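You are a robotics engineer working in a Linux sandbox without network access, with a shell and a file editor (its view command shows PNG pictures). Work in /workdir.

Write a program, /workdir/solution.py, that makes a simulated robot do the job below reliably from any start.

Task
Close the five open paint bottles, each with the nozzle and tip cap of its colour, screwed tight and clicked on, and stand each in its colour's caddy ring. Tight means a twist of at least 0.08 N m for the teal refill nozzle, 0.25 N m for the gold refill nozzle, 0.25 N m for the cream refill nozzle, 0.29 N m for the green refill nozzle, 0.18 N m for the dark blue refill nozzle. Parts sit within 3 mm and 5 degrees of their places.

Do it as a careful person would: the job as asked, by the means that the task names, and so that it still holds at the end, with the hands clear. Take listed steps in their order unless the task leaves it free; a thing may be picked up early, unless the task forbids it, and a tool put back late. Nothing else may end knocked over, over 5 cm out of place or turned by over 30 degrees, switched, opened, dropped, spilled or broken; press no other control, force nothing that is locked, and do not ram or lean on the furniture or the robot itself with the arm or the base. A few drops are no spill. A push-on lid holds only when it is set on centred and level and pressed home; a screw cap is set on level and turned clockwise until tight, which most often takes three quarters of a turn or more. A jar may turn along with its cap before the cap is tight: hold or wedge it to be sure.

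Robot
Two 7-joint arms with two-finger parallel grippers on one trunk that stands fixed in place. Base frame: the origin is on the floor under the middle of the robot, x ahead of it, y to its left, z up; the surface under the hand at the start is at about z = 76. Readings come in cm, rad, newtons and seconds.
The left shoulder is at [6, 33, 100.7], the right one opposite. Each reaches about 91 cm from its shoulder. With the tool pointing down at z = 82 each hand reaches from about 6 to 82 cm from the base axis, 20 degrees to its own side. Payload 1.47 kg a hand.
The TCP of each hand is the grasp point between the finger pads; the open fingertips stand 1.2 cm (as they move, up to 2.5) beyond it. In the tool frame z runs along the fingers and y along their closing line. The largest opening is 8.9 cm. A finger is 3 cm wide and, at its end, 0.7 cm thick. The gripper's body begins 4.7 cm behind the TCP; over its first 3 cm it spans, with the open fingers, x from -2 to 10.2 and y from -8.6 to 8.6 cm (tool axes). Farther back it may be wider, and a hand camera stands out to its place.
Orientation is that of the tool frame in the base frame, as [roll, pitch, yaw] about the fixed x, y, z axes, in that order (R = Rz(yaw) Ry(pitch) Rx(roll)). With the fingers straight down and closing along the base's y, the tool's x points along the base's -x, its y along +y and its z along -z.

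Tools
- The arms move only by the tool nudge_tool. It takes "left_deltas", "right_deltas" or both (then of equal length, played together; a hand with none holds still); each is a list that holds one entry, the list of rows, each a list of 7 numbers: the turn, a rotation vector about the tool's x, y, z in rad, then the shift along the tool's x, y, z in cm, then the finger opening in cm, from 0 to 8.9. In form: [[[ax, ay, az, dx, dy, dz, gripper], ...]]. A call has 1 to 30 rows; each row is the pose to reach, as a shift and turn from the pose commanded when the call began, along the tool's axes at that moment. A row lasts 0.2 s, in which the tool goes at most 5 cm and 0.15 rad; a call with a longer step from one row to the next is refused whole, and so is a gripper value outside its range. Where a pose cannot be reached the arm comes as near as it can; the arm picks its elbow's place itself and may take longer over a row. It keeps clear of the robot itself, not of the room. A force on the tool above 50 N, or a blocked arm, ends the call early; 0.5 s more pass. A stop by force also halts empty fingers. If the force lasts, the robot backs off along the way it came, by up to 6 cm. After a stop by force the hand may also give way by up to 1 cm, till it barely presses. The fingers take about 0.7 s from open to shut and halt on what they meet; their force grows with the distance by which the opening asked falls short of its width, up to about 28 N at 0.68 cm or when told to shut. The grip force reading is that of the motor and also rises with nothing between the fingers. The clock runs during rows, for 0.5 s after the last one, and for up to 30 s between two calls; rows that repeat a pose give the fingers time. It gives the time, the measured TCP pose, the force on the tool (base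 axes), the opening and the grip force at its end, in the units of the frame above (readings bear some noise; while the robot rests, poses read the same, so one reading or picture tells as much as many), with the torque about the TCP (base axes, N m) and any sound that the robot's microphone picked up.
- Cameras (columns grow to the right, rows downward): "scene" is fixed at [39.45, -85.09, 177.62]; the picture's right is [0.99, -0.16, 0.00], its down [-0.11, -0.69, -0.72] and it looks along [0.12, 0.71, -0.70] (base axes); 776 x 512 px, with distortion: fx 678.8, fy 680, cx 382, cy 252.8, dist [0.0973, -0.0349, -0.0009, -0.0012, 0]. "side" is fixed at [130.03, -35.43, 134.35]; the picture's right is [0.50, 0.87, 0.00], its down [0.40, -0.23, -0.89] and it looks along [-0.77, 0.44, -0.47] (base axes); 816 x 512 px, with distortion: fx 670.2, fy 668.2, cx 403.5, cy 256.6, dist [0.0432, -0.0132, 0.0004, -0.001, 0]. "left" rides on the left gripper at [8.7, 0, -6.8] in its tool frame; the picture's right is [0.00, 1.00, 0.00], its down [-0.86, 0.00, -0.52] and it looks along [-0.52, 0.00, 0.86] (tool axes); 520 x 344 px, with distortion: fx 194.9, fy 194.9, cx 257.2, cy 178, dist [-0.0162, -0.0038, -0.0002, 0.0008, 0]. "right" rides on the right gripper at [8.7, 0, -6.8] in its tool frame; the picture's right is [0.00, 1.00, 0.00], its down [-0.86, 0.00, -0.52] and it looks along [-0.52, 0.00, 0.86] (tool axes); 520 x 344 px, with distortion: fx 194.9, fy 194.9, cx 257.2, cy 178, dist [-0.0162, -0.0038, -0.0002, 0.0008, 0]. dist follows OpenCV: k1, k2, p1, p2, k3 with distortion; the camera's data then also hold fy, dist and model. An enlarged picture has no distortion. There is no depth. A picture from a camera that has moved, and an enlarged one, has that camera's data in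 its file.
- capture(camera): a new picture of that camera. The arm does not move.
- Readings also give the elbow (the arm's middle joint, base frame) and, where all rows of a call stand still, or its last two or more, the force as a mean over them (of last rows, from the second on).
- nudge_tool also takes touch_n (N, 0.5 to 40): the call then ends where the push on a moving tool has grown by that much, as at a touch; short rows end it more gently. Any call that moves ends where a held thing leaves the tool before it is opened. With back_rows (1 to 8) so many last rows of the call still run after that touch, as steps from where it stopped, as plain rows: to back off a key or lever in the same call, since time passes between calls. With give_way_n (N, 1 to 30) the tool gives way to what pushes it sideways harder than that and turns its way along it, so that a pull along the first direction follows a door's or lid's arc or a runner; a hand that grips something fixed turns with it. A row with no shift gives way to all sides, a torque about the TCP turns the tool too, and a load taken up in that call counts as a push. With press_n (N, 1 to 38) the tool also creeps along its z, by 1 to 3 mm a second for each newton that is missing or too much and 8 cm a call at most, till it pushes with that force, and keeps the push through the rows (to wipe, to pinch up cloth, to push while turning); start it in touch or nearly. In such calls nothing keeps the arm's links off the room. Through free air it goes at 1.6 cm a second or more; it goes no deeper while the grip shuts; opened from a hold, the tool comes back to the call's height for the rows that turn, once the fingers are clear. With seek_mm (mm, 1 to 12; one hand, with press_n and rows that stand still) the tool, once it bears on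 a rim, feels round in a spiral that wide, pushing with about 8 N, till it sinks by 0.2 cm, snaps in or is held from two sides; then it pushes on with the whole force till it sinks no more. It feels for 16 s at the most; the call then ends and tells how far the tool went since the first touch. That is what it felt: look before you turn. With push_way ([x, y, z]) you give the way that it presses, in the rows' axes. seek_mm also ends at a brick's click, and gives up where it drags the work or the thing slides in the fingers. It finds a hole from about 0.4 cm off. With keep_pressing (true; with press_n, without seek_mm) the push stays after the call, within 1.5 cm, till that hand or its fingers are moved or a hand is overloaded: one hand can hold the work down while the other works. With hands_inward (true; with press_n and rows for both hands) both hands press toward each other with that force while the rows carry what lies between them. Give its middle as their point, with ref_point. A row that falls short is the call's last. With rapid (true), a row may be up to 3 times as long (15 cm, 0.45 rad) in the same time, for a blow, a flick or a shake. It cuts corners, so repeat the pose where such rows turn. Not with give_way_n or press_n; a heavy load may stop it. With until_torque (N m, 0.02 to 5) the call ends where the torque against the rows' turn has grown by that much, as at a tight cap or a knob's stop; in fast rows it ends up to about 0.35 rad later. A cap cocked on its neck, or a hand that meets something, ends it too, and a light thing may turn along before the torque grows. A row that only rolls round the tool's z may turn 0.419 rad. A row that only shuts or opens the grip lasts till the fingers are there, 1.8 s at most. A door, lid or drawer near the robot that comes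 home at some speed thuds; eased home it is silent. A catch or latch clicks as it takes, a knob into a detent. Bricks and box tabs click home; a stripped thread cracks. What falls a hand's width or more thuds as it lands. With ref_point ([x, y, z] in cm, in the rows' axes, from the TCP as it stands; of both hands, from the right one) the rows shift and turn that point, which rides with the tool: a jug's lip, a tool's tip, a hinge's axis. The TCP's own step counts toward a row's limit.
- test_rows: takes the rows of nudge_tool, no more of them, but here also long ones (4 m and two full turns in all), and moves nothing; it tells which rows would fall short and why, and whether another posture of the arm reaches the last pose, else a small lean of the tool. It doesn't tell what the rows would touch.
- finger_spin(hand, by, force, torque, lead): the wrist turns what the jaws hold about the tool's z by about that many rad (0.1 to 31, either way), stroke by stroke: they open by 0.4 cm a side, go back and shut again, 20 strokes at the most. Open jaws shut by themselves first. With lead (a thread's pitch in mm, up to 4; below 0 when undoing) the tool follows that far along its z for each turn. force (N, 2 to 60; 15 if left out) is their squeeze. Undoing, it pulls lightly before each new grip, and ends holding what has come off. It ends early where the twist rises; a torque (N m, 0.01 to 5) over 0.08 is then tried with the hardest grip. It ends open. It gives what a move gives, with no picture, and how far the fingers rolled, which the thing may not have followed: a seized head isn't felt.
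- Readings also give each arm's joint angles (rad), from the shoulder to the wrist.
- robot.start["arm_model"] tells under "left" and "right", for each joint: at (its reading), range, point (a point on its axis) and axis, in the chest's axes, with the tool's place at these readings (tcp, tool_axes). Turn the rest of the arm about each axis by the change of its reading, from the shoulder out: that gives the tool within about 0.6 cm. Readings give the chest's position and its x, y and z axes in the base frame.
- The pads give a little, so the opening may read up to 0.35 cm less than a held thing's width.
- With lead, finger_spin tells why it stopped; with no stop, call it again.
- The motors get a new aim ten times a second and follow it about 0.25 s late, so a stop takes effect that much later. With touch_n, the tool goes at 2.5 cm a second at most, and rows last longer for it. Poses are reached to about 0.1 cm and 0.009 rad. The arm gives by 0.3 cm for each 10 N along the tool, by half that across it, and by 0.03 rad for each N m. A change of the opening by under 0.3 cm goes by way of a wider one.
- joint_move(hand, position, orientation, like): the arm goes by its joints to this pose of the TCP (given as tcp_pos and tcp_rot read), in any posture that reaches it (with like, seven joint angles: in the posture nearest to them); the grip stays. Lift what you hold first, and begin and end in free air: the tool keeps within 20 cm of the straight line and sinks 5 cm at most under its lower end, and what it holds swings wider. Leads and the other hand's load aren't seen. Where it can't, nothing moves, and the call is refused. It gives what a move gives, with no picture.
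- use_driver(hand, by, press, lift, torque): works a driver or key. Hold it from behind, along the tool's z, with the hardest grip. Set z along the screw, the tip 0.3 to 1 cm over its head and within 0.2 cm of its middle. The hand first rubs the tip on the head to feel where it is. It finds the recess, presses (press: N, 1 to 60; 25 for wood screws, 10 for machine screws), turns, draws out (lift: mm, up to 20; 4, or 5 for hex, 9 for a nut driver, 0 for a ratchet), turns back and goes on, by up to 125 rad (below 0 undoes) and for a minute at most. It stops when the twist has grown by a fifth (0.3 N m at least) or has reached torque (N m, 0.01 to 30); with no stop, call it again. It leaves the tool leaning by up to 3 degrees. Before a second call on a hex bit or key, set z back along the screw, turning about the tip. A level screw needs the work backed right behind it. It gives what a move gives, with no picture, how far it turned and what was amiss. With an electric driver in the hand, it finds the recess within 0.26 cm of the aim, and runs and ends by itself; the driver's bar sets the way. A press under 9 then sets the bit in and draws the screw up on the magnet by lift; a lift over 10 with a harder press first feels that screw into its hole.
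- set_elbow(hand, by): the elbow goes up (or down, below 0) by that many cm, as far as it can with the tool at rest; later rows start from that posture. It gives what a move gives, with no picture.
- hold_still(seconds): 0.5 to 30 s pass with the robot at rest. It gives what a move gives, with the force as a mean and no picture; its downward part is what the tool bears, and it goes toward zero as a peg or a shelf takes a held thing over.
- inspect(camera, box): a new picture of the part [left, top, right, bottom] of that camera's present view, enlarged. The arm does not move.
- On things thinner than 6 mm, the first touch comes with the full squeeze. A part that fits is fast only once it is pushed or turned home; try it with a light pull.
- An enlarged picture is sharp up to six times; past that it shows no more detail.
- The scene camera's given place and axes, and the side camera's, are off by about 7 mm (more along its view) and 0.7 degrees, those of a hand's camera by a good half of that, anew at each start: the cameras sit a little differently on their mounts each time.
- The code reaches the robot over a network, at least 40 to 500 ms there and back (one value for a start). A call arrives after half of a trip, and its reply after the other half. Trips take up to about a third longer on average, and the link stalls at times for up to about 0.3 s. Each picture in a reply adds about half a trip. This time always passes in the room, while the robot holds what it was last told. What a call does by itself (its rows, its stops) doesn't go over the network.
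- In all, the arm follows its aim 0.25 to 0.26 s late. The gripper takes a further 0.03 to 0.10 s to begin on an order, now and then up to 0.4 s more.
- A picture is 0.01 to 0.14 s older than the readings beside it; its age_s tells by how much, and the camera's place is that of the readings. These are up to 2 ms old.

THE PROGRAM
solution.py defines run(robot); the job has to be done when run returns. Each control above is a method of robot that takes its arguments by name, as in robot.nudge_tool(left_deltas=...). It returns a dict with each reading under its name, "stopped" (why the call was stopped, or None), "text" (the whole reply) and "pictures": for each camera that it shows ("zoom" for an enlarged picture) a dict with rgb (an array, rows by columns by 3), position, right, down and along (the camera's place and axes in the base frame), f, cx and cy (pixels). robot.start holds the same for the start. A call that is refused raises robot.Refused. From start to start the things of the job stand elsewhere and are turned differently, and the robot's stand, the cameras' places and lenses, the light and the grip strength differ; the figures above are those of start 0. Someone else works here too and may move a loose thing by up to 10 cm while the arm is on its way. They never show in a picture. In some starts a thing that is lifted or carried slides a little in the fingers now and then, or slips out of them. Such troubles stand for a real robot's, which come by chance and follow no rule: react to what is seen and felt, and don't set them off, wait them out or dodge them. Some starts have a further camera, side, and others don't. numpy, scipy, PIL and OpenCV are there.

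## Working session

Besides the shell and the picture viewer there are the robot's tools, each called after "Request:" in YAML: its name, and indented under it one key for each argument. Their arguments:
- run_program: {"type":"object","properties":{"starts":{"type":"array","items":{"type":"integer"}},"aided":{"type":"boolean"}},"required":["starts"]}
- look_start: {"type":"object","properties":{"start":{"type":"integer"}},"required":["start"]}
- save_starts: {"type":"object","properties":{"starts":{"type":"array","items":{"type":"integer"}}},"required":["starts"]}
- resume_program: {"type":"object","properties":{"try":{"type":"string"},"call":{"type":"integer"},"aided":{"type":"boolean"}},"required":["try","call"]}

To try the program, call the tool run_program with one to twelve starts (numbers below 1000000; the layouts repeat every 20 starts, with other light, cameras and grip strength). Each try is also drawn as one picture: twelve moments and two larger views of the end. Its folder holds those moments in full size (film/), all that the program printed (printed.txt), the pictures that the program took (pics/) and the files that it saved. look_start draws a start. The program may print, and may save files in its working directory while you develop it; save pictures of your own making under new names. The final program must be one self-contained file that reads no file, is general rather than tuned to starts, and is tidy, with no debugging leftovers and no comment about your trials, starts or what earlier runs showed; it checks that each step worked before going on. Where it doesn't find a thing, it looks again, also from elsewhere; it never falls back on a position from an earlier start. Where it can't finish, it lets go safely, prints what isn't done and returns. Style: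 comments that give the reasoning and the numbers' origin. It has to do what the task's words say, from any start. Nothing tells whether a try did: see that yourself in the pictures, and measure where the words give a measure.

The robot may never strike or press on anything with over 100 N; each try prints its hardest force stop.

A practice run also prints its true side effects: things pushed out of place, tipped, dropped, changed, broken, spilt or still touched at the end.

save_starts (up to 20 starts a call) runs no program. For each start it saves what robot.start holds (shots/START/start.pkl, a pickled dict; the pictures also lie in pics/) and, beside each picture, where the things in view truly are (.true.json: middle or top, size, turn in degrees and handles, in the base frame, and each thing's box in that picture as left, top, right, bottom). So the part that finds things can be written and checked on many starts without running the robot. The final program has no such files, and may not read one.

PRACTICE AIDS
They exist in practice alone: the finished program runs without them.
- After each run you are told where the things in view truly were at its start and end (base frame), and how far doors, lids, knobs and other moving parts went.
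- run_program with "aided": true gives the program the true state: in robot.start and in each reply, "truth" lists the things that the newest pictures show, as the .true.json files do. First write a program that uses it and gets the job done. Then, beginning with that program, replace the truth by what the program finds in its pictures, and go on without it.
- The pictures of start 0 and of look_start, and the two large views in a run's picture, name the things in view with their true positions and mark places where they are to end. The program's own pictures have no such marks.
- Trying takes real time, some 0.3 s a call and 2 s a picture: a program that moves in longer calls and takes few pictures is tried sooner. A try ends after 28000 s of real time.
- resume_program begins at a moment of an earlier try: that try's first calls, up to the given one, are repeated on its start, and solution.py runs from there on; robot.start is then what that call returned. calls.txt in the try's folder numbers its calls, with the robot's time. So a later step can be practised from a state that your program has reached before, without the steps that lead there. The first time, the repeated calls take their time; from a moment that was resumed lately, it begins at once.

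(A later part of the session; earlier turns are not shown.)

```bash
cd /workdir; cat src/60_plan*
```

```text
# ---------------------------------------------------------------- planning

# For each part: the radius where the pads touch, the stretch of the axis they may touch, the heights
# tried for their lowest corner, and how much wider than the part the fingers open.
GRIPS = {'bottle': (2.14, (.3, 9.3), (2.5, 4, 5.5, 7), 2.6),
         'nozzle': (1.28, (.05, 1.35), (-.2, .25, .6), 1.7),
         'cap': (.61, (.05, 2), (.2, .45, .9, 1.4), 1.7)}
LEANS, FINE_LEANS = np.radians([0, 15, 30, 45, 60, 75, 90, 100, 120, 135, 150]), np.radians(np.arange(0, 163, 6))
TURNS = np.radians(np.arange(0, 360, 15))
STANDOFF, MARGIN = 8., .25
# Easy grasps cost 1.5 to 3; above this, a finger or a joint has little to spare.
AWKWARD = 4
# The pole in the robot's middle and the columns that its arms stand on.
TRUNK = [upright_box([0, 0], 0, 12, 14, 0, 200)] + [upright_box([6, y], 0, 13, 13, 0, 106) for y in (33, -33)]


def other_hand(hand):
    return HANDS[hand == 'left']


def padded(gap, margin=MARGIN):
    """The gripper's spheres, with a margin for errors; the pads, whose size is best known, need less."""
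    balls = gripper_balls(gap)
    balls[:, 3] += margin * np.where(np.arange(len(balls)) < PAD_BALLS, .4, 1)
    return balls


def pad_corners(*gaps):
    return np.array([(x, y * (gap / 2 + .35), fingertip(gap) - z, .1)
                     for gap in gaps for x in (-1.6, 1.6) for y in (-1, 1) for z in (0, 4)])


def tightness(floor, rest):
    """The cost of little room; inf where there is none."""
    return np.where((floor > 0) & (rest > 0), .03 / (np.abs(floor) + .1) + .4 / (np.abs(rest) + .2), np.inf)


def aim(R, held, goal):
    """The tool pose nearest to R that brings a thing, given in the tool frame, to the pose of `goal`."""
    R = swing(R @ held.axis, goal.axis) @ R
    return goal.foot - R @ held.foot, R


class Sweep:
    """The obstacle that a gripper is while it points down and turns about its axis."""

    def __init__(self, tcp, gap):
        balls = gripper_balls(gap)
        self.tcp, self.section = tcp, Balls(np.c_[norm(balls[:, :2]), 0 * balls[:, 0], -balls[:, 2], balls[:, 3]])

    def bounds(self):
        return self.tcp + 9 * UP, 15.

    def distance(self, X):
        X = X - self.tcp
        return self.section.distance(np.c_[norm(X[:, :2]), 0 * X[:, 0], X[:, 2]])


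class Grips:
    """Ways for a thing to lie between the pads: its foot and axis in the tool frame, and their worth."""

    def __init__(self, thing, kind, leans, lows=None, cramped=False):
        radius, band, usual, spare = GRIPS[kind]
        self.width, self.opening, base = 2 * radius, 2 * radius + (1.2 if cramped else spare), thing.parts[kind]
        tip, enough = fingertip(self.width), .25 + .4 * radius
        lows = [low for low in lows or usual if low > 0 or not base]
        if thing.tilt > 30 and not base:
            # What lies can be gripped from its foot end too, with the pads reaching past the foot.
            lows += list(np.arange(-4.2, min(lows), enough * 7 / len(leans)))
        lean, low, aside = (a.ravel() for a in np.meshgrid(np.unique([leans, -leans]), lows, np.arange(-3, 3, enough / 4)))
        axis = np.c_[np.sin(lean), 0 * lean, -np.cos(lean)]
        lowest = np.min(axis @ pad_corners(self.width)[:, :3].T, 1)
        foot = axis * (lowest - low - base)[:, None] + np.cross([0, -1, 0], axis) * aside[:, None]
        # A grip is worth more the longer the line of contact is and the farther inside the pad it lies.
        X = foot[:, None] + axis[:, None] * (base + np.linspace(*band, 30))[:, None]
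        inset = np.minimum(1.6 - np.abs(X[..., 0]), 2 - np.abs(X[..., 2] - tip + 2))
        worth = np.clip(inset / enough, 0, 1).mean(1) * np.ptp(band) / min(np.ptp(band), 2.6)
        keep = np.flatnonzero(worth > (.15 if cramped else .22))
        balls = padded(self.opening)
        keep = keep[np.all(thing.copy(foot[keep, None], axis[keep, None]).distance(balls[:, :3]) > balls[:, 3], 1)]
        self.foot, self.axis, self.lean, self.low = foot[keep], axis[keep], lean[keep], low[keep]
        # A camera that looks along the part's axis sees neither its tilt nor what lies under it.
        glancing = ramp(norm(np.cross(unit(X[keep, 15] - CAMERA_AT), self.axis)), .5, .25)
        self.cost = 1.5 * (1 - np.minimum(worth[keep], 1)) + .05 * np.abs(X[keep, :, 0]).min(1) + .5 * glancing

    def select(self, index):
        for name in ('foot', 'axis', 'lean', 'low', 'cost'):
            setattr(self, name, getattr(self, name)[index])

    def thin_out(self, usable):
        """Keep the best usable grip for each lean and height."""
        chosen = {}
        for i in np.argsort(np.where(usable, self.cost, np.inf))[:usable.sum()]:
            chosen.setdefault((self.lean[i], self.low[i]), i)
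        self.select(list(chosen.values()))


def tool_poses(foot, axis, thing):
    """For things that lie so in the tool frame: the tool's poses, all round `thing`'s axis."""
    level = np.cross(UP, thing.axis) + [0, 1e-4, 0]
    R = frame(thing.axis, level) @ rotation(UP * TURNS[:, None]) @ inverse(frame(axis, [0, 1, 0]))[..., None, :, :]
    return thing.foot - apply(R, foot[..., None, :]), R


class Grasp:
    """A hand, the thing's pose in its frame, and the tool's axes and the arm's posture at the thing."""

    def __init__(self, cost, hand, held, grips, R, q):
        self.cost, self.hand, self.held, self.R, self.q = cost, hand, held, R, q
        self.width, self.opening = grips.width, grips.opening


def ease(pickups):
    """The cost of the easiest of the ways to lift a thing."""
    return min([99] + [cost.min() for _, _, hands in pickups for cost, _ in hands.values()])


def best_first(grasps):
    return sorted((grasp for grasp in grasps if np.isfinite(grasp.cost)), key=lambda grasp: grasp.cost)


class Planner:
    """Chooses grasps, places and paths that are in reach and keep clear of everything known."""

    def __init__(self, body, world):
        self.body, self.world = body, world
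        # Chance costs up to this size keep a second attempt from repeating the first.
        self.variety, self.chance = 0., np.random.default_rng(0)

    def arm_room(self, hand, q, without=(), extra=()):
        """The room round the arm's links, and between the hand and the rest of the robot."""
        arm = self.body.arms[hand]
        balls = arm_balls(arm, q)
        outer = carried(np.array([[0, 0, -2, 5.], [9.3, 0, -8.1, 2.5], [0, 0, -10, 6]]), *arm.forward(q)[:2])
        apart = norm(outer[..., None, :3] - balls[..., None, 5:, :3]) - outer[..., None, 3] - balls[..., None, 5:, 3]
        outer = np.concatenate([outer, balls[..., :5, :]], -2)
        trunk = np.min([box.distance(outer[..., :3]) - outer[..., 3] for box in TRUNK], (0, -1))
        return np.min([*self.world.room(balls, without, extra), trunk, apart.min((-1, -2))], 0) - .8

    def reach(self, hand, p, R, cost, without=(), extra=(), hover=None):
        """Add the strain of the best posture to the cost of each pose; also gives the postures.
        `hover` is the shift to where the hand comes from, which has to be in reach as well."""
        arm = self.body.arms[hand]
        # The wrist, 27 cm behind the TCP, gets no farther than 76 cm from the shoulder.
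        some = np.isfinite(cost) & (norm(p - 27 * R[..., 2] - arm.shoulder) < 76)
        total, postures = np.full(cost.shape, np.inf), np.zeros(cost.shape + (7,))
        if some.any():
            q, strain = arm.postures(p[some], R[some])
            found = np.isfinite(strain)
            if found.any():
                strain[found] += tightness(9, self.arm_room(hand, q[found], without, extra))
            total[some], postures[some] = cost[some] + strain.min(1), q[np.arange(len(q)), strain.argmin(1)]
            if hover is not None:
                q, reached = arm.follow(postures[some], (p + hover)[some][:, None], R[some][:, None])
                total[some] += np.where(reached, arm.stretch(q[:, 0]), np.inf)
        return total + self.variety * self.chance.random(total.shape), postures

    def fits(self, balls, p, R, without):
        """Whether these spheres of the tool are free at each pose; it must not point upward."""
        fit = (R[..., 2, 2] < .3) & (p[..., 2] + np.min(R[..., 2, :] @ balls[:, :3].T - balls[:, 3], -1) > TABLE)
        fit[fit] = np.minimum(*self.world.room(carried(balls, p[fit], R[fit]), without)) > 0
        return fit

    def access(self, p, R, width, opening, lift, without, extra=(), margin=MARGIN):
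        """The cost of gripping at these poses: coming in open along the tool's axis, and lifting."""
        cost, some = np.full(p.shape[:-1], np.inf), self.fits(pad_corners(width, opening), p, R, without)
        if some.any():
            p, R = p[some][:, None], R[some][:, None]
            P = np.concatenate([p - np.outer([0, .2, .5, 1], STANDOFF) * R[..., 2], p + lift * UP], 1)
            floor, rest = self.world.room(carried(padded(opening, margin), P, R), without, extra)
            # A steep tool is stiffer toward the table and keeps the wrist away from other things.
            cost[some] = tightness(floor.min(1), rest.min(1)) + .25 * np.arccos(-R[:, 0, 2, 2].clip(-1, 1)) ** 2
        return cost

    def pickups(self, thing, extra=()):
        """The ways to lift a thing. For each part that can be gripped: the grips, the tool's axes for
        each grip and each turn round the thing, and for each hand the costs and postures of these.
        Where none is easy, more grips are tried, with a slim margin and hardly any room to rise."""
        found = []
        for leans, lift, margin in ((LEANS, 1.2, MARGIN), (FINE_LEANS, .3, .08)):
            cramped = margin < MARGIN
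            for kind in [kind for kind in thing.parts if kind == thing.kind or kind == 'nozzle']:
                grips = Grips(thing, kind, leans, cramped=cramped)
                size, poses = (grips.width, grips.opening), tool_poses(grips.foot, grips.axis, thing)
                fit = self.fits(pad_corners(*size), *poses, [thing])
                if cramped:
                    fit[fit] = self.fits(padded(grips.opening, margin + .1), *(a[fit] for a in poses), [thing])
                grips.thin_out(fit.any(1))
                if len(grips.cost):
                    p, R = tool_poses(grips.foot, grips.axis, thing)
                    cost = grips.cost[:, None] + self.access(p, R, *size, lift, [thing], extra, margin) + .5 * cramped
                    found.append((grips, R, {hand: self.reach(hand, p, R, cost, [thing], extra, -STANDOFF * R[..., 2])
                                             for hand in HANDS}))
            if ease(found) < AWKWARD - 1:
                break
        return found

    def grasps(self, thing, goal, lift, pickups=None):
        """Grasps with which one hand can both take a thing and bring it to the goal, best first."""
        found = []
        for grips, R, hands in self.pickups(thing) if pickups is None else pickups:
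            index = np.flatnonzero(np.any([np.isfinite(cost).any(1) for cost, _ in hands.values()], 0))
            if not len(index):
                continue
            poses = tool_poses(grips.foot[index], grips.axis[index], goal)
            access = self.access(*poses, grips.width, grips.opening, lift, [thing])
            for hand, (start, q0) in hands.items():
                start, q0 = start[index], q0[index]
                end = np.where(np.isfinite(start).any(1, keepdims=True), access, np.inf)
                end, q1 = self.reach(hand, *poses, end, [thing], hover=lift * UP)
                # Postures that are close together make for a short and simple carry.
                apart = norm((q0[:, :, None] - q1[:, None]) * [1, 1, 1, 1, 1, 1, .5])
                cost = start + np.min(end[:, None] + .3 * apart, 2)
                for i, j in zip(*np.unravel_index(np.argsort(cost, None)[:12], cost.shape)):
                    k = index[i]
                    found.append(Grasp(cost[i, j], hand, thing.copy(grips.foot[k], grips.axis[k]), grips, R[k, j], q0[i, j]))
        return best_first(found)

    def deliveries(self, hand, goal, lift, opening):
        """Tool poses and postures that bring what the hand holds to the goal, best first."""
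        held = self.body.load[hand]
        p, R = tool_poses(held.foot, held.axis, goal)
        cost, q = self.reach(hand, p, R, self.access(p, R, self.body.gap(hand), opening, lift, ()), hover=lift * UP)
        cost += .3 * norm((q - self.body.posture(hand)) * [1, 1, 1, 1, 1, 1, .5])
        return [(p[i], R[i], q[i]) for i in np.argsort(cost)[:np.isfinite(cost).sum()]]

    def vises(self, bottle, without):
        """Grasps that hold a standing bottle by its side while the other hand turns above it, best first.
        Each has `turner`, the other arm's tool axes and posture."""
        found, grips = [], Grips(bottle, 'bottle', np.radians([45, 52, 60, 68, 78, 84, 90]), (1.5, 2.2, 2.9, 3.6, 4.3, 5, 6))
        grips.thin_out(grips.cost < 1)
        sweep = Sweep(bottle.at(13.8), 4.3)
        # There is little room between the table and the turning hand, and it is the same all round.
        balls = carried(padded(grips.opening), *(pose[:, 0] for pose in tool_poses(grips.foot, grips.axis, bottle)))
        room = np.minimum(sweep.distance(balls[..., :3].reshape(-1, 3)).reshape(balls.shape[:2]), balls[..., 2] - bottle.foot[2])
        grips.select(np.argsort(grips.cost + tightness(9, np.min(room - balls[..., 3], 1)))[:10])
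        p, R = tool_poses(grips.foot, grips.axis, bottle)
        above = tool_axes(TURNS, 0.)
        cost = tightness(9, self.world.room(carried(padded(4.), bottle.at(14.) + 0 * above[:, 0], above), without)[1].min())
        access = cost + self.access(p, R, grips.width, grips.opening, 0, without, [sweep])
        for hand in HANDS:
            turner = other_hand(hand)
            strain, q = self.reach(turner, bottle.at(20.) + 0 * above[:, 0], above, np.zeros(len(above)), without)
            k = np.argmin(strain + np.abs(q[:, 6] + .6 * self.body.arms[turner].side))
            if np.isfinite(strain[k]):
                arm = Balls(arm_balls(self.body.arms[turner], q[k]) + [0, 0, -3, 3])
                cost, postures = self.reach(hand, p, R, access + strain[k] + grips.cost[:, None], without, [sweep, arm])
                for i, j in zip(*np.unravel_index(np.argsort(cost, None)[:8], cost.shape)):
                    found.append(Grasp(cost[i, j], hand, bottle.copy(grips.foot[i], grips.axis[i]), grips,
                                       R[i, j], postures[i, j]))
                    found[-1].turner = above[k], q[k]
        return best_first(found)

    def free_spots(self, thing, near, yaw=None):
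        """Poses on the mat with room all round, standing or lying toward `yaw`; best first and 6 cm apart."""
        world, pose = self.world, self.world.resting(thing, self.world.mat.middle, yaw)[-1]
        X = np.stack(np.meshgrid(np.arange(34, 70), np.arange(-35, 36), world.mat.top), -1).reshape(-1, 3)
        ends = X[:, None] + np.outer([-.5, 0, .5], pose.axis * [1, 1, 0] * thing.height)
        edge = np.min([world.mat.inset(ends)] + [-box.inset(ends) for box in world.floors if box is not world.mat], (0, 2))
        # Low things are less in the way than bottles.
        room = np.min([other.distance(ends + 2 * UP) + 3 * (other.height < 5) for other in world.loose([thing])], (0, 2))
        free = (edge > 3.5) & (room > 6.5)
        X = X[free][np.argsort((.2 * norm(X[:, :2] - near) - np.minimum(room, 12))[free])]
        spots = []
        while len(X) and len(spots) < 3:
            spots.append(world.resting(thing, X[0], yaw)[-1])
            X = X[norm(X - X[0]) > 6]
        return spots

    def obstacles(self, hand):
        """The other arm as it stands, with what it carries."""
        other = other_hand(hand)
        gripper, arm = self.body.balls(other)
        return [Balls(gripper), Balls(arm + [0, 0, 0, 1])] + ([self.body.held(other)] if self.body.load[other] else [])

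    def lookouts(self, hand, X):
        """Tool poses and postures from which the hand's camera sees the points X well, best first."""
        centre, obstacles = X.mean(0), self.obstacles(hand)
        yaw, dip, distance, roll, off = (a.ravel() for a in np.meshgrid(
            TURNS, np.radians([15, 30, 45]), [24, 32], [0, np.pi], np.radians([0, 25])))
        # The camera sees freely from along the tool's axis to some 35 degrees toward the fingers.
        R = tool_axes(yaw, np.pi / 2 - dip + off * np.cos(roll), roll)
        eye = centre - distance[:, None] * (heading(yaw) * np.cos(dip)[:, None] - UP * np.sin(dip)[:, None])
        p = eye - R @ CAMERA_AT
        gripper, arm = self.body.balls(other_hand(hand))
        blocking = np.r_[gripper, arm, self.world.balls()]
        blocking = blocking[np.all(cdist(blocking[:, :3], X) > blocking[:, 3:], 1)]
        unseen = hidden(eye, X, blocking)
        for wall in self.world.walls + self.body.pads(other_hand(hand)):
            unseen |= wall.hides(eye[:, None], X)
        # The working hand's own camera gives no depth, and hardly shows a tilt in the plane of its pads.
        (tcp, axes), sides = self.body.pose(other_hand(hand)), unit(eye - centre)
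        alike = 2 * (sides @ unit(tcp + axes @ CAMERA_AT - centre)) ** 2 - 1.5 * np.abs(sides @ axes[:, 1])
        balls = carried(padded(self.body.gap(hand)), p, R)
        low = np.maximum(TABLE + 17 - np.min(balls[..., 2] - balls[..., 3], -1), 0)
        cost = (6 * unseen.mean(1) + alike + distance / 20 + dip + low / 8
                + tightness(*(room - 2 for room in self.world.room(balls, (), obstacles))))
        cost, q = self.reach(hand, p, R, cost, (), obstacles)
        return [(p[i], R[i], q[i]) for i in np.argsort(cost)[:np.isfinite(cost).sum()]]

    def room_along(self, hand, q, P, R, without=()):
        """The room to spare at each pose, for the arm, the gripper and its load."""
        load, obstacles = self.body.load[hand], self.obstacles(hand)
        balls = np.r_[padded(self.body.gap(hand)), load.balls() if load else NO_BALLS]
        return np.min([*self.world.room(carried(balls, P, R), without, obstacles), self.arm_room(hand, q, without, obstacles)], 0)

    def route(self, hand, p1, R1, q1, ahead=None):
        """Legs that take the hand to a pose from which it can go on through the poses `ahead`, or None.
        A leg is (p, R, long way round, None) for a straight move or (p, R, False, q) for a joint move.
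        The hand goes up, across and down. A stretched arm has to draw in to rise, and the way
        in between two bottles of the caddy is from the front."""
        (p0, _), shoulder = self.body.pose(hand), self.body.arms[hand].shoulder
        pulls = [np.array([0 * UP, 10 * unit((shoulder - p) * [1, 1, 0]), [-8, 0, 0]]) for p in (p0, p1)]
        return (self.best_route(hand, p1, R1, q1, ahead, [0, 12, 18, 24, 30, 38], pulls[0][:2], pulls[1][:2])
                or self.best_route(hand, p1, R1, q1, ahead, [0, 15, 21, 27, 34], *pulls))

    def best_route(self, hand, p1, R1, q1, ahead, heights, pulls0, pulls1):
        """The best route among those at these heights, with these sideways shifts at its two ends."""
        arm, load = self.body.arms[hand], self.body.load[hand]
        (p0, R0), q0, axis = self.body.pose(hand), self.body.posture(hand), load.axis if load else UP
        ahead = ahead or (p1[None], R1[None])
        q1, reached = arm.follow(q1, p1[None], R1[None])
        if not reached:
            return None
        q1 = q1[0]
        need = min(1.5, *(self.room_along(hand, np.array([q0, q1]), np.array([p0, p1]), np.array([R0, R1])) - .15))

        z, i, j, long = (a.ravel() for a in np.meshgrid(heights, range(len(pulls0)), range(len(pulls1)), [0, 1]))
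        a, b = (p + UP * np.maximum(TABLE + z - p[2], 0)[:, None] + pull for p, pull in ((p0, pulls0[i]), (p1, pulls1[j])))
        Ra, Rb, few = np.tile(R0, (len(a), 1, 1)), np.tile(R1, (len(a), 1, 1)), np.linspace(0, 1, 6)[1:]
        rise, fall = between(p0 + 0 * a, Ra, a, Ra, few), between(b, Rb, p1 + 0 * b, Rb, few)
        across = between(a, Ra, b, Rb, np.linspace(0, 1, 21)[1:], axis, long)
        length = (norm(a - p0) + norm(b - a) + norm(p1 - b)) / 40 + .1 * (norm(a - p0) > 0) + .1 * (norm(p1 - b) > 0)

        def judge(q, P, R, ok):
            """Add the cost of little room and of the last posture to the ways that are still possible."""
            onward, goes = arm.follow(q[:, -1], *ahead)
            cost, ok = np.full(len(q), np.inf), ok & goes
            if ok.any():
                room = self.room_along(hand, q[ok], P[ok], R[ok])
                arm_room = self.arm_room(hand, onward[ok], (), self.obstacles(hand)).min(1)
                cost[ok] = (arm.strain(q[ok, -1]) + arm.strain(onward[ok, -1]) + arm.stretch(q[ok]).max(1)
                            + np.mean(3 - room.clip(0, 3), 1) + np.where((room.min(1) > need) & (arm_room > -.3), 0, np.inf))
            return cost

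        P, R = (np.concatenate(parts, 1) for parts in zip(rise, across, fall))
        q, ok = arm.follow(q0 + 0 * a[:, :1], P, R)
        straight = length + .5 * long + judge(q, P, R, ok)

        # A joint move is fast and its path is not known exactly, so it stays above the open bottles.
        q_rise, rises = arm.follow(q0 + 0 * a[:, :1], *rise)
        q_fall, falls = arm.follow(q1 + 0 * a[:, :1], *between(p1 + 0 * b, Rb, b, Rb, few))
        qa, qb = q_rise[:, -1], q_fall[:, -1]
        q = np.concatenate([q_rise, qa[:, None] + np.linspace(0, 1, 25)[:, None] * (qb - qa)[:, None],
                            q_fall[:, -2::-1], np.tile(q1, (len(a), 1, 1))], 1)
        P, R = arm.forward(q)[:2]
        outline = np.r_[gripper_balls(self.body.gap(hand)), load.balls() if load else NO_BALLS]
        bottom = np.min(carried(outline, P[:, 5:30], R[:, 5:30]) @ [0, 0, 1, -1], (1, 2))
        length += (norm(np.diff(P[:, 5:30], axis=1)).sum(1) - norm(b - a)) / 40
        ok = rises & falls & (long == 0) & (bottom > TABLE + 15)
        jointed = length + (3 if load else .3) + judge(q, P, R, ok)

        cost = np.array([straight, jointed])
        by_joints, k = np.unravel_index(cost.argmin(), cost.shape)
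        if np.isinf(cost.min()):
            return None
        return ([(a[k], R0, False, None)] * bool(norm(a[k] - p0) > .5)
                + [(b[k], R1, bool(long[k]), qb[k] if by_joints else None)]
                + [(p1, R1, False, None)] * bool(norm(b[k] - p1) > 0))

    def headroom(self, hand):
        """How far the hand can rise: from 3 mm up to 1.2 cm, which lifts a part over the mat's edge."""
        (p, R), lifts = self.body.pose(hand), np.linspace(0, 1.2, 5)
        room = self.world.room(carried(padded(self.body.gap(hand)), p + np.outer(lifts, UP), R))[1]
        return max(.3, lifts[np.minimum.accumulate(room) >= min(room[0], 0)].max())

    def way_out(self, hand):
        """The shift that takes the hand out of a tight place: back along its axis, or up, or between."""
        (p, R), q = self.body.pose(hand), self.body.posture(hand)
        ways = unit([-R[:, 2], UP, UP - R[:, 2], -R[:, 2] * [1, 1, 0] + .05 * UP])
        lengths = np.arange(0, 12.1, 1.5)
        P, axes = p + ways[:, None] * lengths[:, None], np.tile(R, (len(ways), len(lengths), 1, 1))
        arm = self.body.arms[hand]
        path, _ = arm.follow(q + 0 * ways[:, :1], P, axes)
        room = self.room_along(hand, path, P, axes)
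        reached = (norm(arm.forward(path)[0] - P) < .15) & (path[..., 3] > min(.5, q[3] - .01))
        safe = np.minimum.accumulate(np.where(reached, room, -9), 1)
        score = np.minimum(room, 2) - .03 * lengths + 8 * np.minimum(safe - min(room[0, 0], .2), 0)
        score[0] += .05
        i, j = np.unravel_index(score[:, 1:].argmax(), score[:, 1:].shape)
        return ways[i] * lengths[j + 1]
```

```bash
cd /workdir; cat src/70_job*
```

```text
# ---------------------------------------------------------------- the job

# The least twist in N m that counts as tight.
TIGHT = {'teal': .08, 'gold': .25, 'cream': .25, 'green': .29, 'dark blue': .18}
# A tight nozzle's foot stands this high over the bottle's.
SCREWED = 11.1
# Both arms work well here: one comes in from the side, the other from above.
WORK_SPOT, SPARE_SPOT = np.array([52, 10]), np.array([52, -15])
# Between the pads a thing can slide and turn in their plane, but hardly out of it.
IN_HAND = [.25, .15, .25, .01, .07, .01]
# A part that sits on a bottle may be too high, or cocked.
ON_TOP = [.3, .3, .3, .07, .07, .07]


def doubt_of(thing):
    """How far a thing may be from where it was last seen; one camera alone needs its height given."""
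    if thing.tilt < 1:
        return [.3, .3, .08, .001, .001, .001]
    return [.3, .3, .1, .02, .02, .1] if thing.tilt > 80 else [.3, .3, .1, .03, .03, .03]


class Job:
    def __init__(self, robot):
        self.body, self.world = Body(robot), World()
        self.eyes, self.planner = Eyes(self.body, self.world), Planner(self.body, self.world)
        self.surveys, self.clicked = 0, set()

    def travel(self, hand, p, R, q, ahead=None):
        """Take a hand to a pose; returns whether there was a way. Where the arm does not follow the
        plan, it is planned anew from where it has got to."""
        for _ in range(2):
            legs = self.planner.route(hand, p, R, q, ahead)
            try:
                for position, axes, long, posture in legs or []:
                    if posture is None:
                        self.body.slide(hand, position, axes, long)
                    else:
                        self.body.swing(hand, position, axes, posture)
                return legs is not None
            except NoWay:
                continue
        return False

    def park(self, hand):
        """Take an empty hand up beside its shoulder, out of the other's way."""
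        arm = self.body.arms[hand]
        p, R = np.array([24., 44 * arm.side, TABLE + 36]), tool_axes(.3 * arm.side, 0.)
        q, strain = arm.postures(p, R)
        q = q[strain.argmin()]
        if norm(self.body.pose(hand)[0] - p) > 2 and not (self.surveys and self.travel(hand, p, R, q)):
            now = self.body.pose(hand)[0]
            if now[2] < TABLE + 30:
                self.body.slide(hand, np.r_[now[:2] + .15 * (arm.shoulder - now)[:2], TABLE + 30], touch_n=8)
        if norm(self.body.posture(hand) - q) > .3:
            self.body.swing(hand, p, R, q)

    def survey(self):
        """Look over the whole table; each time from slightly different places."""
        views, triples = [], []
        for hand in HANDS:
            self.park(hand)
        for hand in HANDS:
            more = self.eyes.tour(hand, 2.5 * heading(2.4 * self.surveys) * (self.surveys > 0))
            views, triples = views + more[0], triples + more[1]
            self.park(hand)
        self.eyes.locate(views, triples)
        self.surveys += 1

    def watch(self, hand, X):
        """Bring the hand's camera to where it sees the points X; returns whether that could be done."""
        return any(self.travel(hand, *lookout) for lookout in self.planner.lookouts(hand, X)[:8])

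    def clasp(self, grasps, thing):
        """Close a hand on a thing with the first of the grasps that it can get to, and return that."""
        body = self.body
        for grasp in grasps[:12]:
            hand, (p, R) = grasp.hand, aim(grasp.R, grasp.held, thing)
            if abs(body.opening[hand] - grasp.opening) > .01:
                body.fingers(hand, grasp.opening)
            hover = p - STANDOFF * R[:, 2]
            if self.travel(hand, hover, R, grasp.q, between(hover, R, p, R, [.3, .6, 1])):
                break
        else:
            raise NoWay(f'there is no way to the {thing}')
        self.eyes.measure([thing], [self.eyes.zoom(hand, thing.balls())], doubt_of(thing))
        p, R = aim(R, grasp.held, thing)
        body.slide(hand, p - (STANDOFF - 1) * R[:, 2], R)
        self.close_in(hand, p, R, grasp.width, thing)
        return grasp

    def close_in(self, hand, p, R, width, thing):
        """Feel the way to a grasp, and shut the fingers on a part of that width."""
        body = self.body
        if body.slide(hand, p, R, step=.6, touch_n=4) and norm(body.pose(hand)[0] - p) > .6:
            raise Trouble(f'the fingers met something on their way to the {thing}')
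        body.fingers(hand, 0)
        # The pads give by up to 0.35 cm.
        if not -.45 < body.gap(hand) - width < .25:
            self.world.ghosts.append((thing, thing.middle))
            raise Trouble(f'the fingers did not close on the {thing}')

    def take(self, grasps, thing):
        """Pick a thing up and see how it lies in the fingers."""
        body = self.body
        grasp = self.clasp(grasps, thing)
        hand = grasp.hand
        p, R = body.pose(hand)
        thing.foot, thing.axis = (thing.foot - p) @ R * [1, 0, 1], unit(thing.axis @ R * [1, 0, 1])
        thing.hand, body.load[hand] = hand, thing
        body.shift(hand, self.planner.headroom(hand) * UP, step=.4)
        self.back_out(hand)
        self.eyes.measure([thing], [self.eyes.zoom(hand, body.held(hand).balls())], IN_HAND)
        return grasp

    def back_out(self, hand):
        if self.body.shift(hand, self.planner.way_out(hand), step=.8, touch_n=8):
            raise Trouble(f'the {hand} hand caught on something')

    def let_go(self, hand, opening):
        """Open the fingers, note where the load stands, and back away."""
        load = self.body.load[hand]
        if load:
            self.world.put(load, self.body.held(hand))
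            self.body.load[hand] = None
        self.body.fingers(hand, opening)

    def carry(self, hand, goal, height, opening):
        """Bring the load to `height` over its goal."""
        for p, R, q in self.planner.deliveries(hand, goal, height, opening)[:10]:
            if self.travel(hand, p + height * UP, R, q, between(p + height * UP, R, p, R, [.5, 1])):
                return
        raise NoWay(f'there is no way to carry the {goal} on')

    def lower(self, hand, depth, force, step=.12):
        """Go straight down till the push has grown by `force`; the default step gives 6 mm a second."""
        down = -self.body.pose(hand)[1][2]
        depths = np.linspace(0, depth, min(int(depth / step) + 2, 31))[1:]
        return self.body.rows(hand, np.outer(depths, np.r_[0, 0, 0, down]), touch_n=force)

    def set_down(self, hand, goal, opening):
        """Stand or lay the load on the mat."""
        body, thing = self.body, self.body.load[hand]
        self.carry(hand, goal, 2.5, opening)
        self.eyes.measure([thing], [self.eyes.zoom(hand, body.held(hand).balls())], IN_HAND)
        p, R = aim(body.pose(hand)[1], thing, goal)
        if body.slide(hand, p + .8 * UP, R, step=.4, touch_n=4) or not self.lower(hand, 2, 2.5):
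            raise Trouble(f'the {thing} did not come down on the mat')
        self.let_go(hand, opening)
        self.world.put(thing, goal.copy(np.r_[thing.foot[:2], goal.foot[2]]))
        self.back_out(hand)
        self.eyes.measure([thing], [self.eyes.zoom(hand, thing.balls())], doubt_of(thing))

    def resting_places(self, thing, near):
        """Poses at free spots of the mat: upright ones first, then, for what lies, lying ones."""
        x, y, _ = thing.axis
        for yaw in [None] + [np.arctan2(y, x) + turn for turn in (0, 1, -1, np.pi) if thing.tilt > 30]:
            yield from self.planner.free_spots(thing, near, yaw)

    def shift(self, thing):
        """Move a thing to a free spot on the mat, upright if one grasp allows that."""
        pickups = self.planner.pickups(thing)
        for goal in self.resting_places(thing, WORK_SPOT if thing.kind == 'bottle' else SPARE_SPOT):
            grasps = self.planner.grasps(thing, goal, 2.5, pickups)
            if grasps and (goal.tilt > 1 or list(thing.parts) != ['bottle'] or self.planner.vises(goal, [thing])):
                grasp = self.take(grasps, thing)
                self.set_down(grasp.hand, goal, grasp.opening)
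                return self.park(grasp.hand)
        raise NoWay(f'the {thing} cannot be moved')

    def stand(self, bottle):
        """Stand a bottle on the mat; one that lies awkwardly is first laid where there is room."""
        for _ in range(2):
            self.shift(bottle)
            if bottle.tilt < 1:
                return
        raise NoWay(f'the {bottle} cannot be stood up')

    def line_up(self, hand, cameras):
        """Bring the load to 4 mm over its seat's rim, as both cameras see it; returns the pose it is to end in."""
        body, thing, views = self.body, self.body.load[hand], []
        depth = SEATS[thing.kind][1]
        for attempt in range(4):
            onto, goal = self.world.seat(thing)
            balls = np.r_[body.held(hand).balls(), onto.balls()]
            near = balls[norm(balls[:, :3] - goal.at(depth)) < (13 if thing.kind == 'bottle' else 7)]
            views = [self.eyes.zoom(camera, near) for camera in cameras] + views[:len(cameras)]
            self.eyes.measure([thing, onto], views, [IN_HAND, doubt_of(onto)])
            goal = self.world.seat(thing)[1]
            p, R = aim(body.commanded[hand][1], thing, goal)
            off = norm((p - body.commanded[hand][0])[:2])
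            body.slide(hand, p + (depth + .4) * UP, R, step=.5)
            if attempt and off < .15:
                break
        return goal

    def fit_on(self, thing):
        """Set a nozzle on its bottle, press a cap on its nozzle, or stand a bottle in its ring."""
        body, world = self.body, self.world
        goal, depth = world.seat(thing)[1], SEATS[thing.kind][1]
        grasps = self.planner.grasps(thing, goal, depth + 2)
        if not grasps:
            self.shift(thing)
            grasps = self.planner.grasps(thing, goal, depth + 2)
        grasp = self.take(grasps, thing)
        hand, other = grasp.hand, other_hand(grasp.hand)
        self.carry(hand, goal, depth + 2, grasp.opening)
        marks = np.r_[goal.at([depth - 1, depth]), body.held(hand).at([0., .7])]
        cameras = [hand] + [other] * self.watch(other, marks)
        for _ in range(3):
            goal = self.line_up(hand, cameras)
            if depth < 2 or not self.lower(hand, depth - .6, 3, .25):
                self.lower(hand, min(depth, 1.6) + 1, 3)
            height = body.held(hand).foot[2] - goal.foot[2]
            if height < .35:
                break
            # It has landed on the rim.
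            body.shift(hand, (depth + 2 - height) * UP, step=.4)
        else:
            raise Trouble(f'the {thing} will not go on')
        if thing.kind == 'cap':
            self.press(hand, thing, (9, 13))
        self.let_go(hand, grasp.opening)
        world.put(thing, goal)
        self.back_out(hand)
        self.eyes.measure([thing], [self.eyes.zoom(camera, thing.balls()) for camera in cameras],
                          ON_TOP if thing.kind == 'nozzle' else doubt_of(thing))
        for camera in cameras:
            self.park(camera)
        if not world.seated(thing):
            raise Trouble(f'the {thing} does not sit right')

    def press(self, hand, cap, forces):
        """Push a cap down with these forces in turn till it is heard to snap on, which takes about 10 N.
        Arm and pads give by up to 0.9 mm for each newton. Returns whether the last push was borne."""
        clicks = self.body.clicks
        for force in forces:
            borne = self.lower(hand, .4 + .09 * force, force, .08)
            if self.body.clicks > clicks:
                self.clicked.add(cap)
                break
        if not borne and self.body.read(hand, 'contact_force')[2] > 3:
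            self.body.shift(hand, .05 * self.body.read(hand, 'contact_force')[2] * UP, step=.2)
        return borne

    def press_again(self, cap):
        """Press a cap that sits loose on its nozzle, in a fresh grip. One that bears twice the force
        of the snap without a sound is on already."""
        grasp = self.clasp(self.planner.grasps(cap, cap, 0), cap)
        if self.press(grasp.hand, cap, (10, 15, 22)):
            self.clicked.add(cap)
        self.let_go(grasp.hand, grasp.opening)
        self.back_out(grasp.hand)
        self.eyes.measure([cap], [self.eyes.zoom(grasp.hand, cap.balls())], doubt_of(cap))
        self.park(grasp.hand)
        if cap not in self.clicked or not self.world.seated(cap):
            raise Trouble(f'the {cap} did not click on')

    def wind_back(self, hand):
        """Roll the wrist anticlockwise to 0.6 rad short of its end."""
        self.body.roll(hand, self.body.arms[hand].side * self.body.posture(hand)[6] - 2.45, .35)

    def tighten(self, hand, least, zero):
        """Turn on in small steps; returns whether the twist got safely over `least`. Single readings
        scatter by up to 0.1 N m, and the pads slip at 0.4 to 0.55 N m, before the thread takes harm."""
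        twists = []
        for _ in range(16):
            self.body.roll(hand, .05, .03)
            twists.append(abs(self.body.read(hand, 'torque')[2] - zero))
            if min(([0] + twists)[-2:]) > 1.15 * least + .08:
                return True
        return np.mean(twists[-8:]) > 1.1 * least

    def screw(self, bottle, nozzle):
        """One hand holds the bottle; the other turns the nozzle tight from above, stroke by stroke."""
        body, eyes = self.body, self.eyes
        vise = self.clasp(self.planner.vises(bottle, [bottle, nozzle]), bottle)
        hand, (R, q), width = other_hand(vise.hand), vise.turner, 2 * GRIPS['nozzle'][0]
        # The fingertips end 3 mm over the collar's lower edge.
        grip, hover = fingertip(width) + .3, 6 * UP
        body.fingers(hand, width + 1.7)
        p = nozzle.foot + grip * UP
        if not self.travel(hand, p + hover, R, q, between(p + hover, R, p, R, [.5, 1])):
            raise Trouble(f'there is no way to the {nozzle}')

        def look_round(turn):
            views = [eyes.zoom(hand, nozzle.balls())]
            turn()
            views.append(eyes.zoom(hand, nozzle.balls()))
            eyes.measure([nozzle], views, ON_TOP)
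            if norm((nozzle.foot - bottle.foot)[:2]) < 1:
                self.world.put(bottle, self.world.anchored(bottle.copy(np.r_[nozzle.foot[:2], bottle.foot[2]])))

        look_round(lambda: self.wind_back(hand))
        if not self.world.seated(nozzle):
            raise Trouble(f'the {nozzle} does not sit level')
        R = body.pose(hand)[1]
        R, zero = swing(R[:, 2], -bottle.axis) @ R, body.read(hand, 'torque')[2]
        self.close_in(hand, nozzle.at(.7) + (grip - .7) * bottle.axis, R, width, nozzle)
        # From set on to tight takes about 9 rad; a stroke gives 5.
        for _ in range(6):
            stroke = min(2.3 + body.arms[hand].side * body.posture(hand)[6], 4.8)
            tight = body.roll(hand, stroke, .25, press_n=4, until_torque=.06) and self.tighten(hand, TIGHT[nozzle.colour], zero)
            body.fingers(hand, width + 1.1)
            if tight:
                break
            self.wind_back(hand)
            body.fingers(hand, 0)
        else:
            raise Trouble(f'the {nozzle} does not get tight')
        body.shift(hand, hover)
        nozzle.foot = bottle.at(SCREWED)
        look_round(lambda: body.roll(hand, np.sign(body.arms[hand].side * body.posture(hand)[6]) * 2.2, .35))
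        if norm(nozzle.foot - bottle.at(SCREWED)) > .3:
            raise Trouble(f'the {nozzle} is not screwed home')
        self.join(bottle, nozzle, SCREWED)
        self.park(hand)
        self.let_go(vise.hand, vise.opening)
        self.back_out(vise.hand)
        self.park(vise.hand)

    def join(self, bottle, part, height):
        bottle.parts[part.kind] = height
        del self.world.things[part.kind, part.colour]

    def do(self, colour):
        """Close one bottle and stand it in its ring, going on from wherever it has got to."""
        world = self.world
        bottle, nozzle, cap, ring = (world.things.get((kind, colour)) for kind in ('bottle', 'nozzle', 'cap', 'ring'))
        for thing in world.lost.intersection([bottle, nozzle, cap, ring]):
            raise Trouble(f'the {thing} has not been found')
        if nozzle:
            if not world.seated(nozzle):
                vises = self.planner.vises(bottle, [bottle]) if bottle.tilt < 1 else []
                if not vises or vises[0].cost > AWKWARD:
                    self.stand(bottle)
                self.fit_on(nozzle)
            self.screw(bottle, nozzle)
        if cap:
            if not world.seated(cap):
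                self.clicked.discard(cap)
                if bottle.tilt > 3:
                    self.stand(bottle)
                self.fit_on(cap)
            if cap not in self.clicked:
                self.press_again(cap)
            self.join(bottle, cap, SEATS['cap'][0])
        self.make_room(world.seat(bottle)[1])
        self.fit_on(bottle)

    def make_room(self, bottle):
        """Fetch out the parts that will be hard to get at once this bottle stands in its ring."""
        for thing in self.world.loose():
            if (thing.kind != 'ring' and thing.colour != bottle.colour and bottle.distance(thing.middle) < 20
                    and not self.world.seated(thing)):
                later = ease(self.planner.pickups(thing, [bottle]))
                if later > AWKWARD - 1 and later > ease(self.planner.pickups(thing)) + .5:
                    with suppress(NoWay):
                        self.shift(thing)
                    self.recover()

    def done(self, colour):
        bottle = self.world.things['bottle', colour]
        return len(bottle.parts) == 3 and self.world.seated(bottle)

    def recover(self):
        """Put down what is carried, let go of what is held, and take both hands clear."""
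        body, world = self.body, self.world
        for hand in sorted(HANDS, key=lambda hand: (bool(body.load[hand]), -body.pose(hand)[0][2])):
            load = body.load[hand]
            if load and body.gap(hand) < .4:
                world.lost.add(load)
                load.hand = body.load[hand] = load = None
            try:
                if load:
                    self.rescue(hand)
                elif not body.opening[hand]:
                    body.fingers(hand, min(body.gap(hand) + 1.7, WIDE_OPEN))
                if self.surveys and body.pose(hand)[0][2] < TABLE + 30:
                    self.back_out(hand)
                self.park(hand)
            except Exception as trouble:
                print(f'While clearing up, {trouble}.')

    def rescue(self, hand):
        """Put the load down at a free spot, or failing that on whatever is under it."""
        body = self.body
        opening = min(body.gap(hand) + 1.8, WIDE_OPEN)
        self.back_out(hand)
        for goal in self.resting_places(body.held(hand), body.pose(hand)[0][:2]):
            with suppress(NoWay):
                return self.set_down(hand, goal, opening)
        while body.pose(hand)[0][2] > TABLE + 2 and not self.lower(hand, 6, 3, .3):
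            pass
        self.let_go(hand, opening)

    def review(self):
        """A last look along the caddy: each bottle that was stood in it must still be there, closed."""
        bottles = [self.world.things['bottle', colour] for colour in filter(self.done, COLOURS)]
        marks = np.concatenate([bottle.at([7., 15.]) for bottle in bottles])
        for hand in HANDS if marks[:, 1].mean() > 0 else HANDS[::-1]:
            if self.watch(hand, marks):
                for bottle in bottles:
                    self.eyes.measure([bottle], [self.eyes.zoom(hand, bottle.balls())], doubt_of(bottle))
                return self.park(hand)

    def work(self):
        """Do the colours one by one. After trouble, look again and go on; five setbacks end a colour."""
        setbacks, stale = dict.fromkeys(COLOURS, 0), True
        while colours := [colour for colour in COLOURS if not self.done(colour) and setbacks[colour] < 5]:
            colour = colours[0]
            try:
                if stale:
                    self.survey()
                colour = min(colours, key=lambda colour: 40 * setbacks[colour] + self.effort(colour))
                self.planner.variety = .6 * setbacks[colour]
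                if not self.done(colour):
                    self.do(colour)
                if colours == [colour] and self.done(colour):
                    self.review()
                stale = False
            except Exception as trouble:
                print(f'{colour}: {trouble}.')
                setbacks[colour] += 1
                stale = not isinstance(trouble, NoWay) or setbacks[colour] > 1
                self.recover()

    def effort(self, colour):
        """Bottles near the work spot go first, which clears the way for those behind them."""
        bottle = self.world.things['bottle', colour]
        return norm(bottle.foot[:2] - WORK_SPOT) - 50 * (len(bottle.parts) > 1)


def run(robot):
    job = Job(robot)
    try:
        job.work()
    finally:
        job.recover()
        left = [colour for colour in COLOURS if not job.done(colour)]
        print('Not done: ' + ', '.join(left) + '.' if left else 'All five bottles are closed and in their rings.')
```

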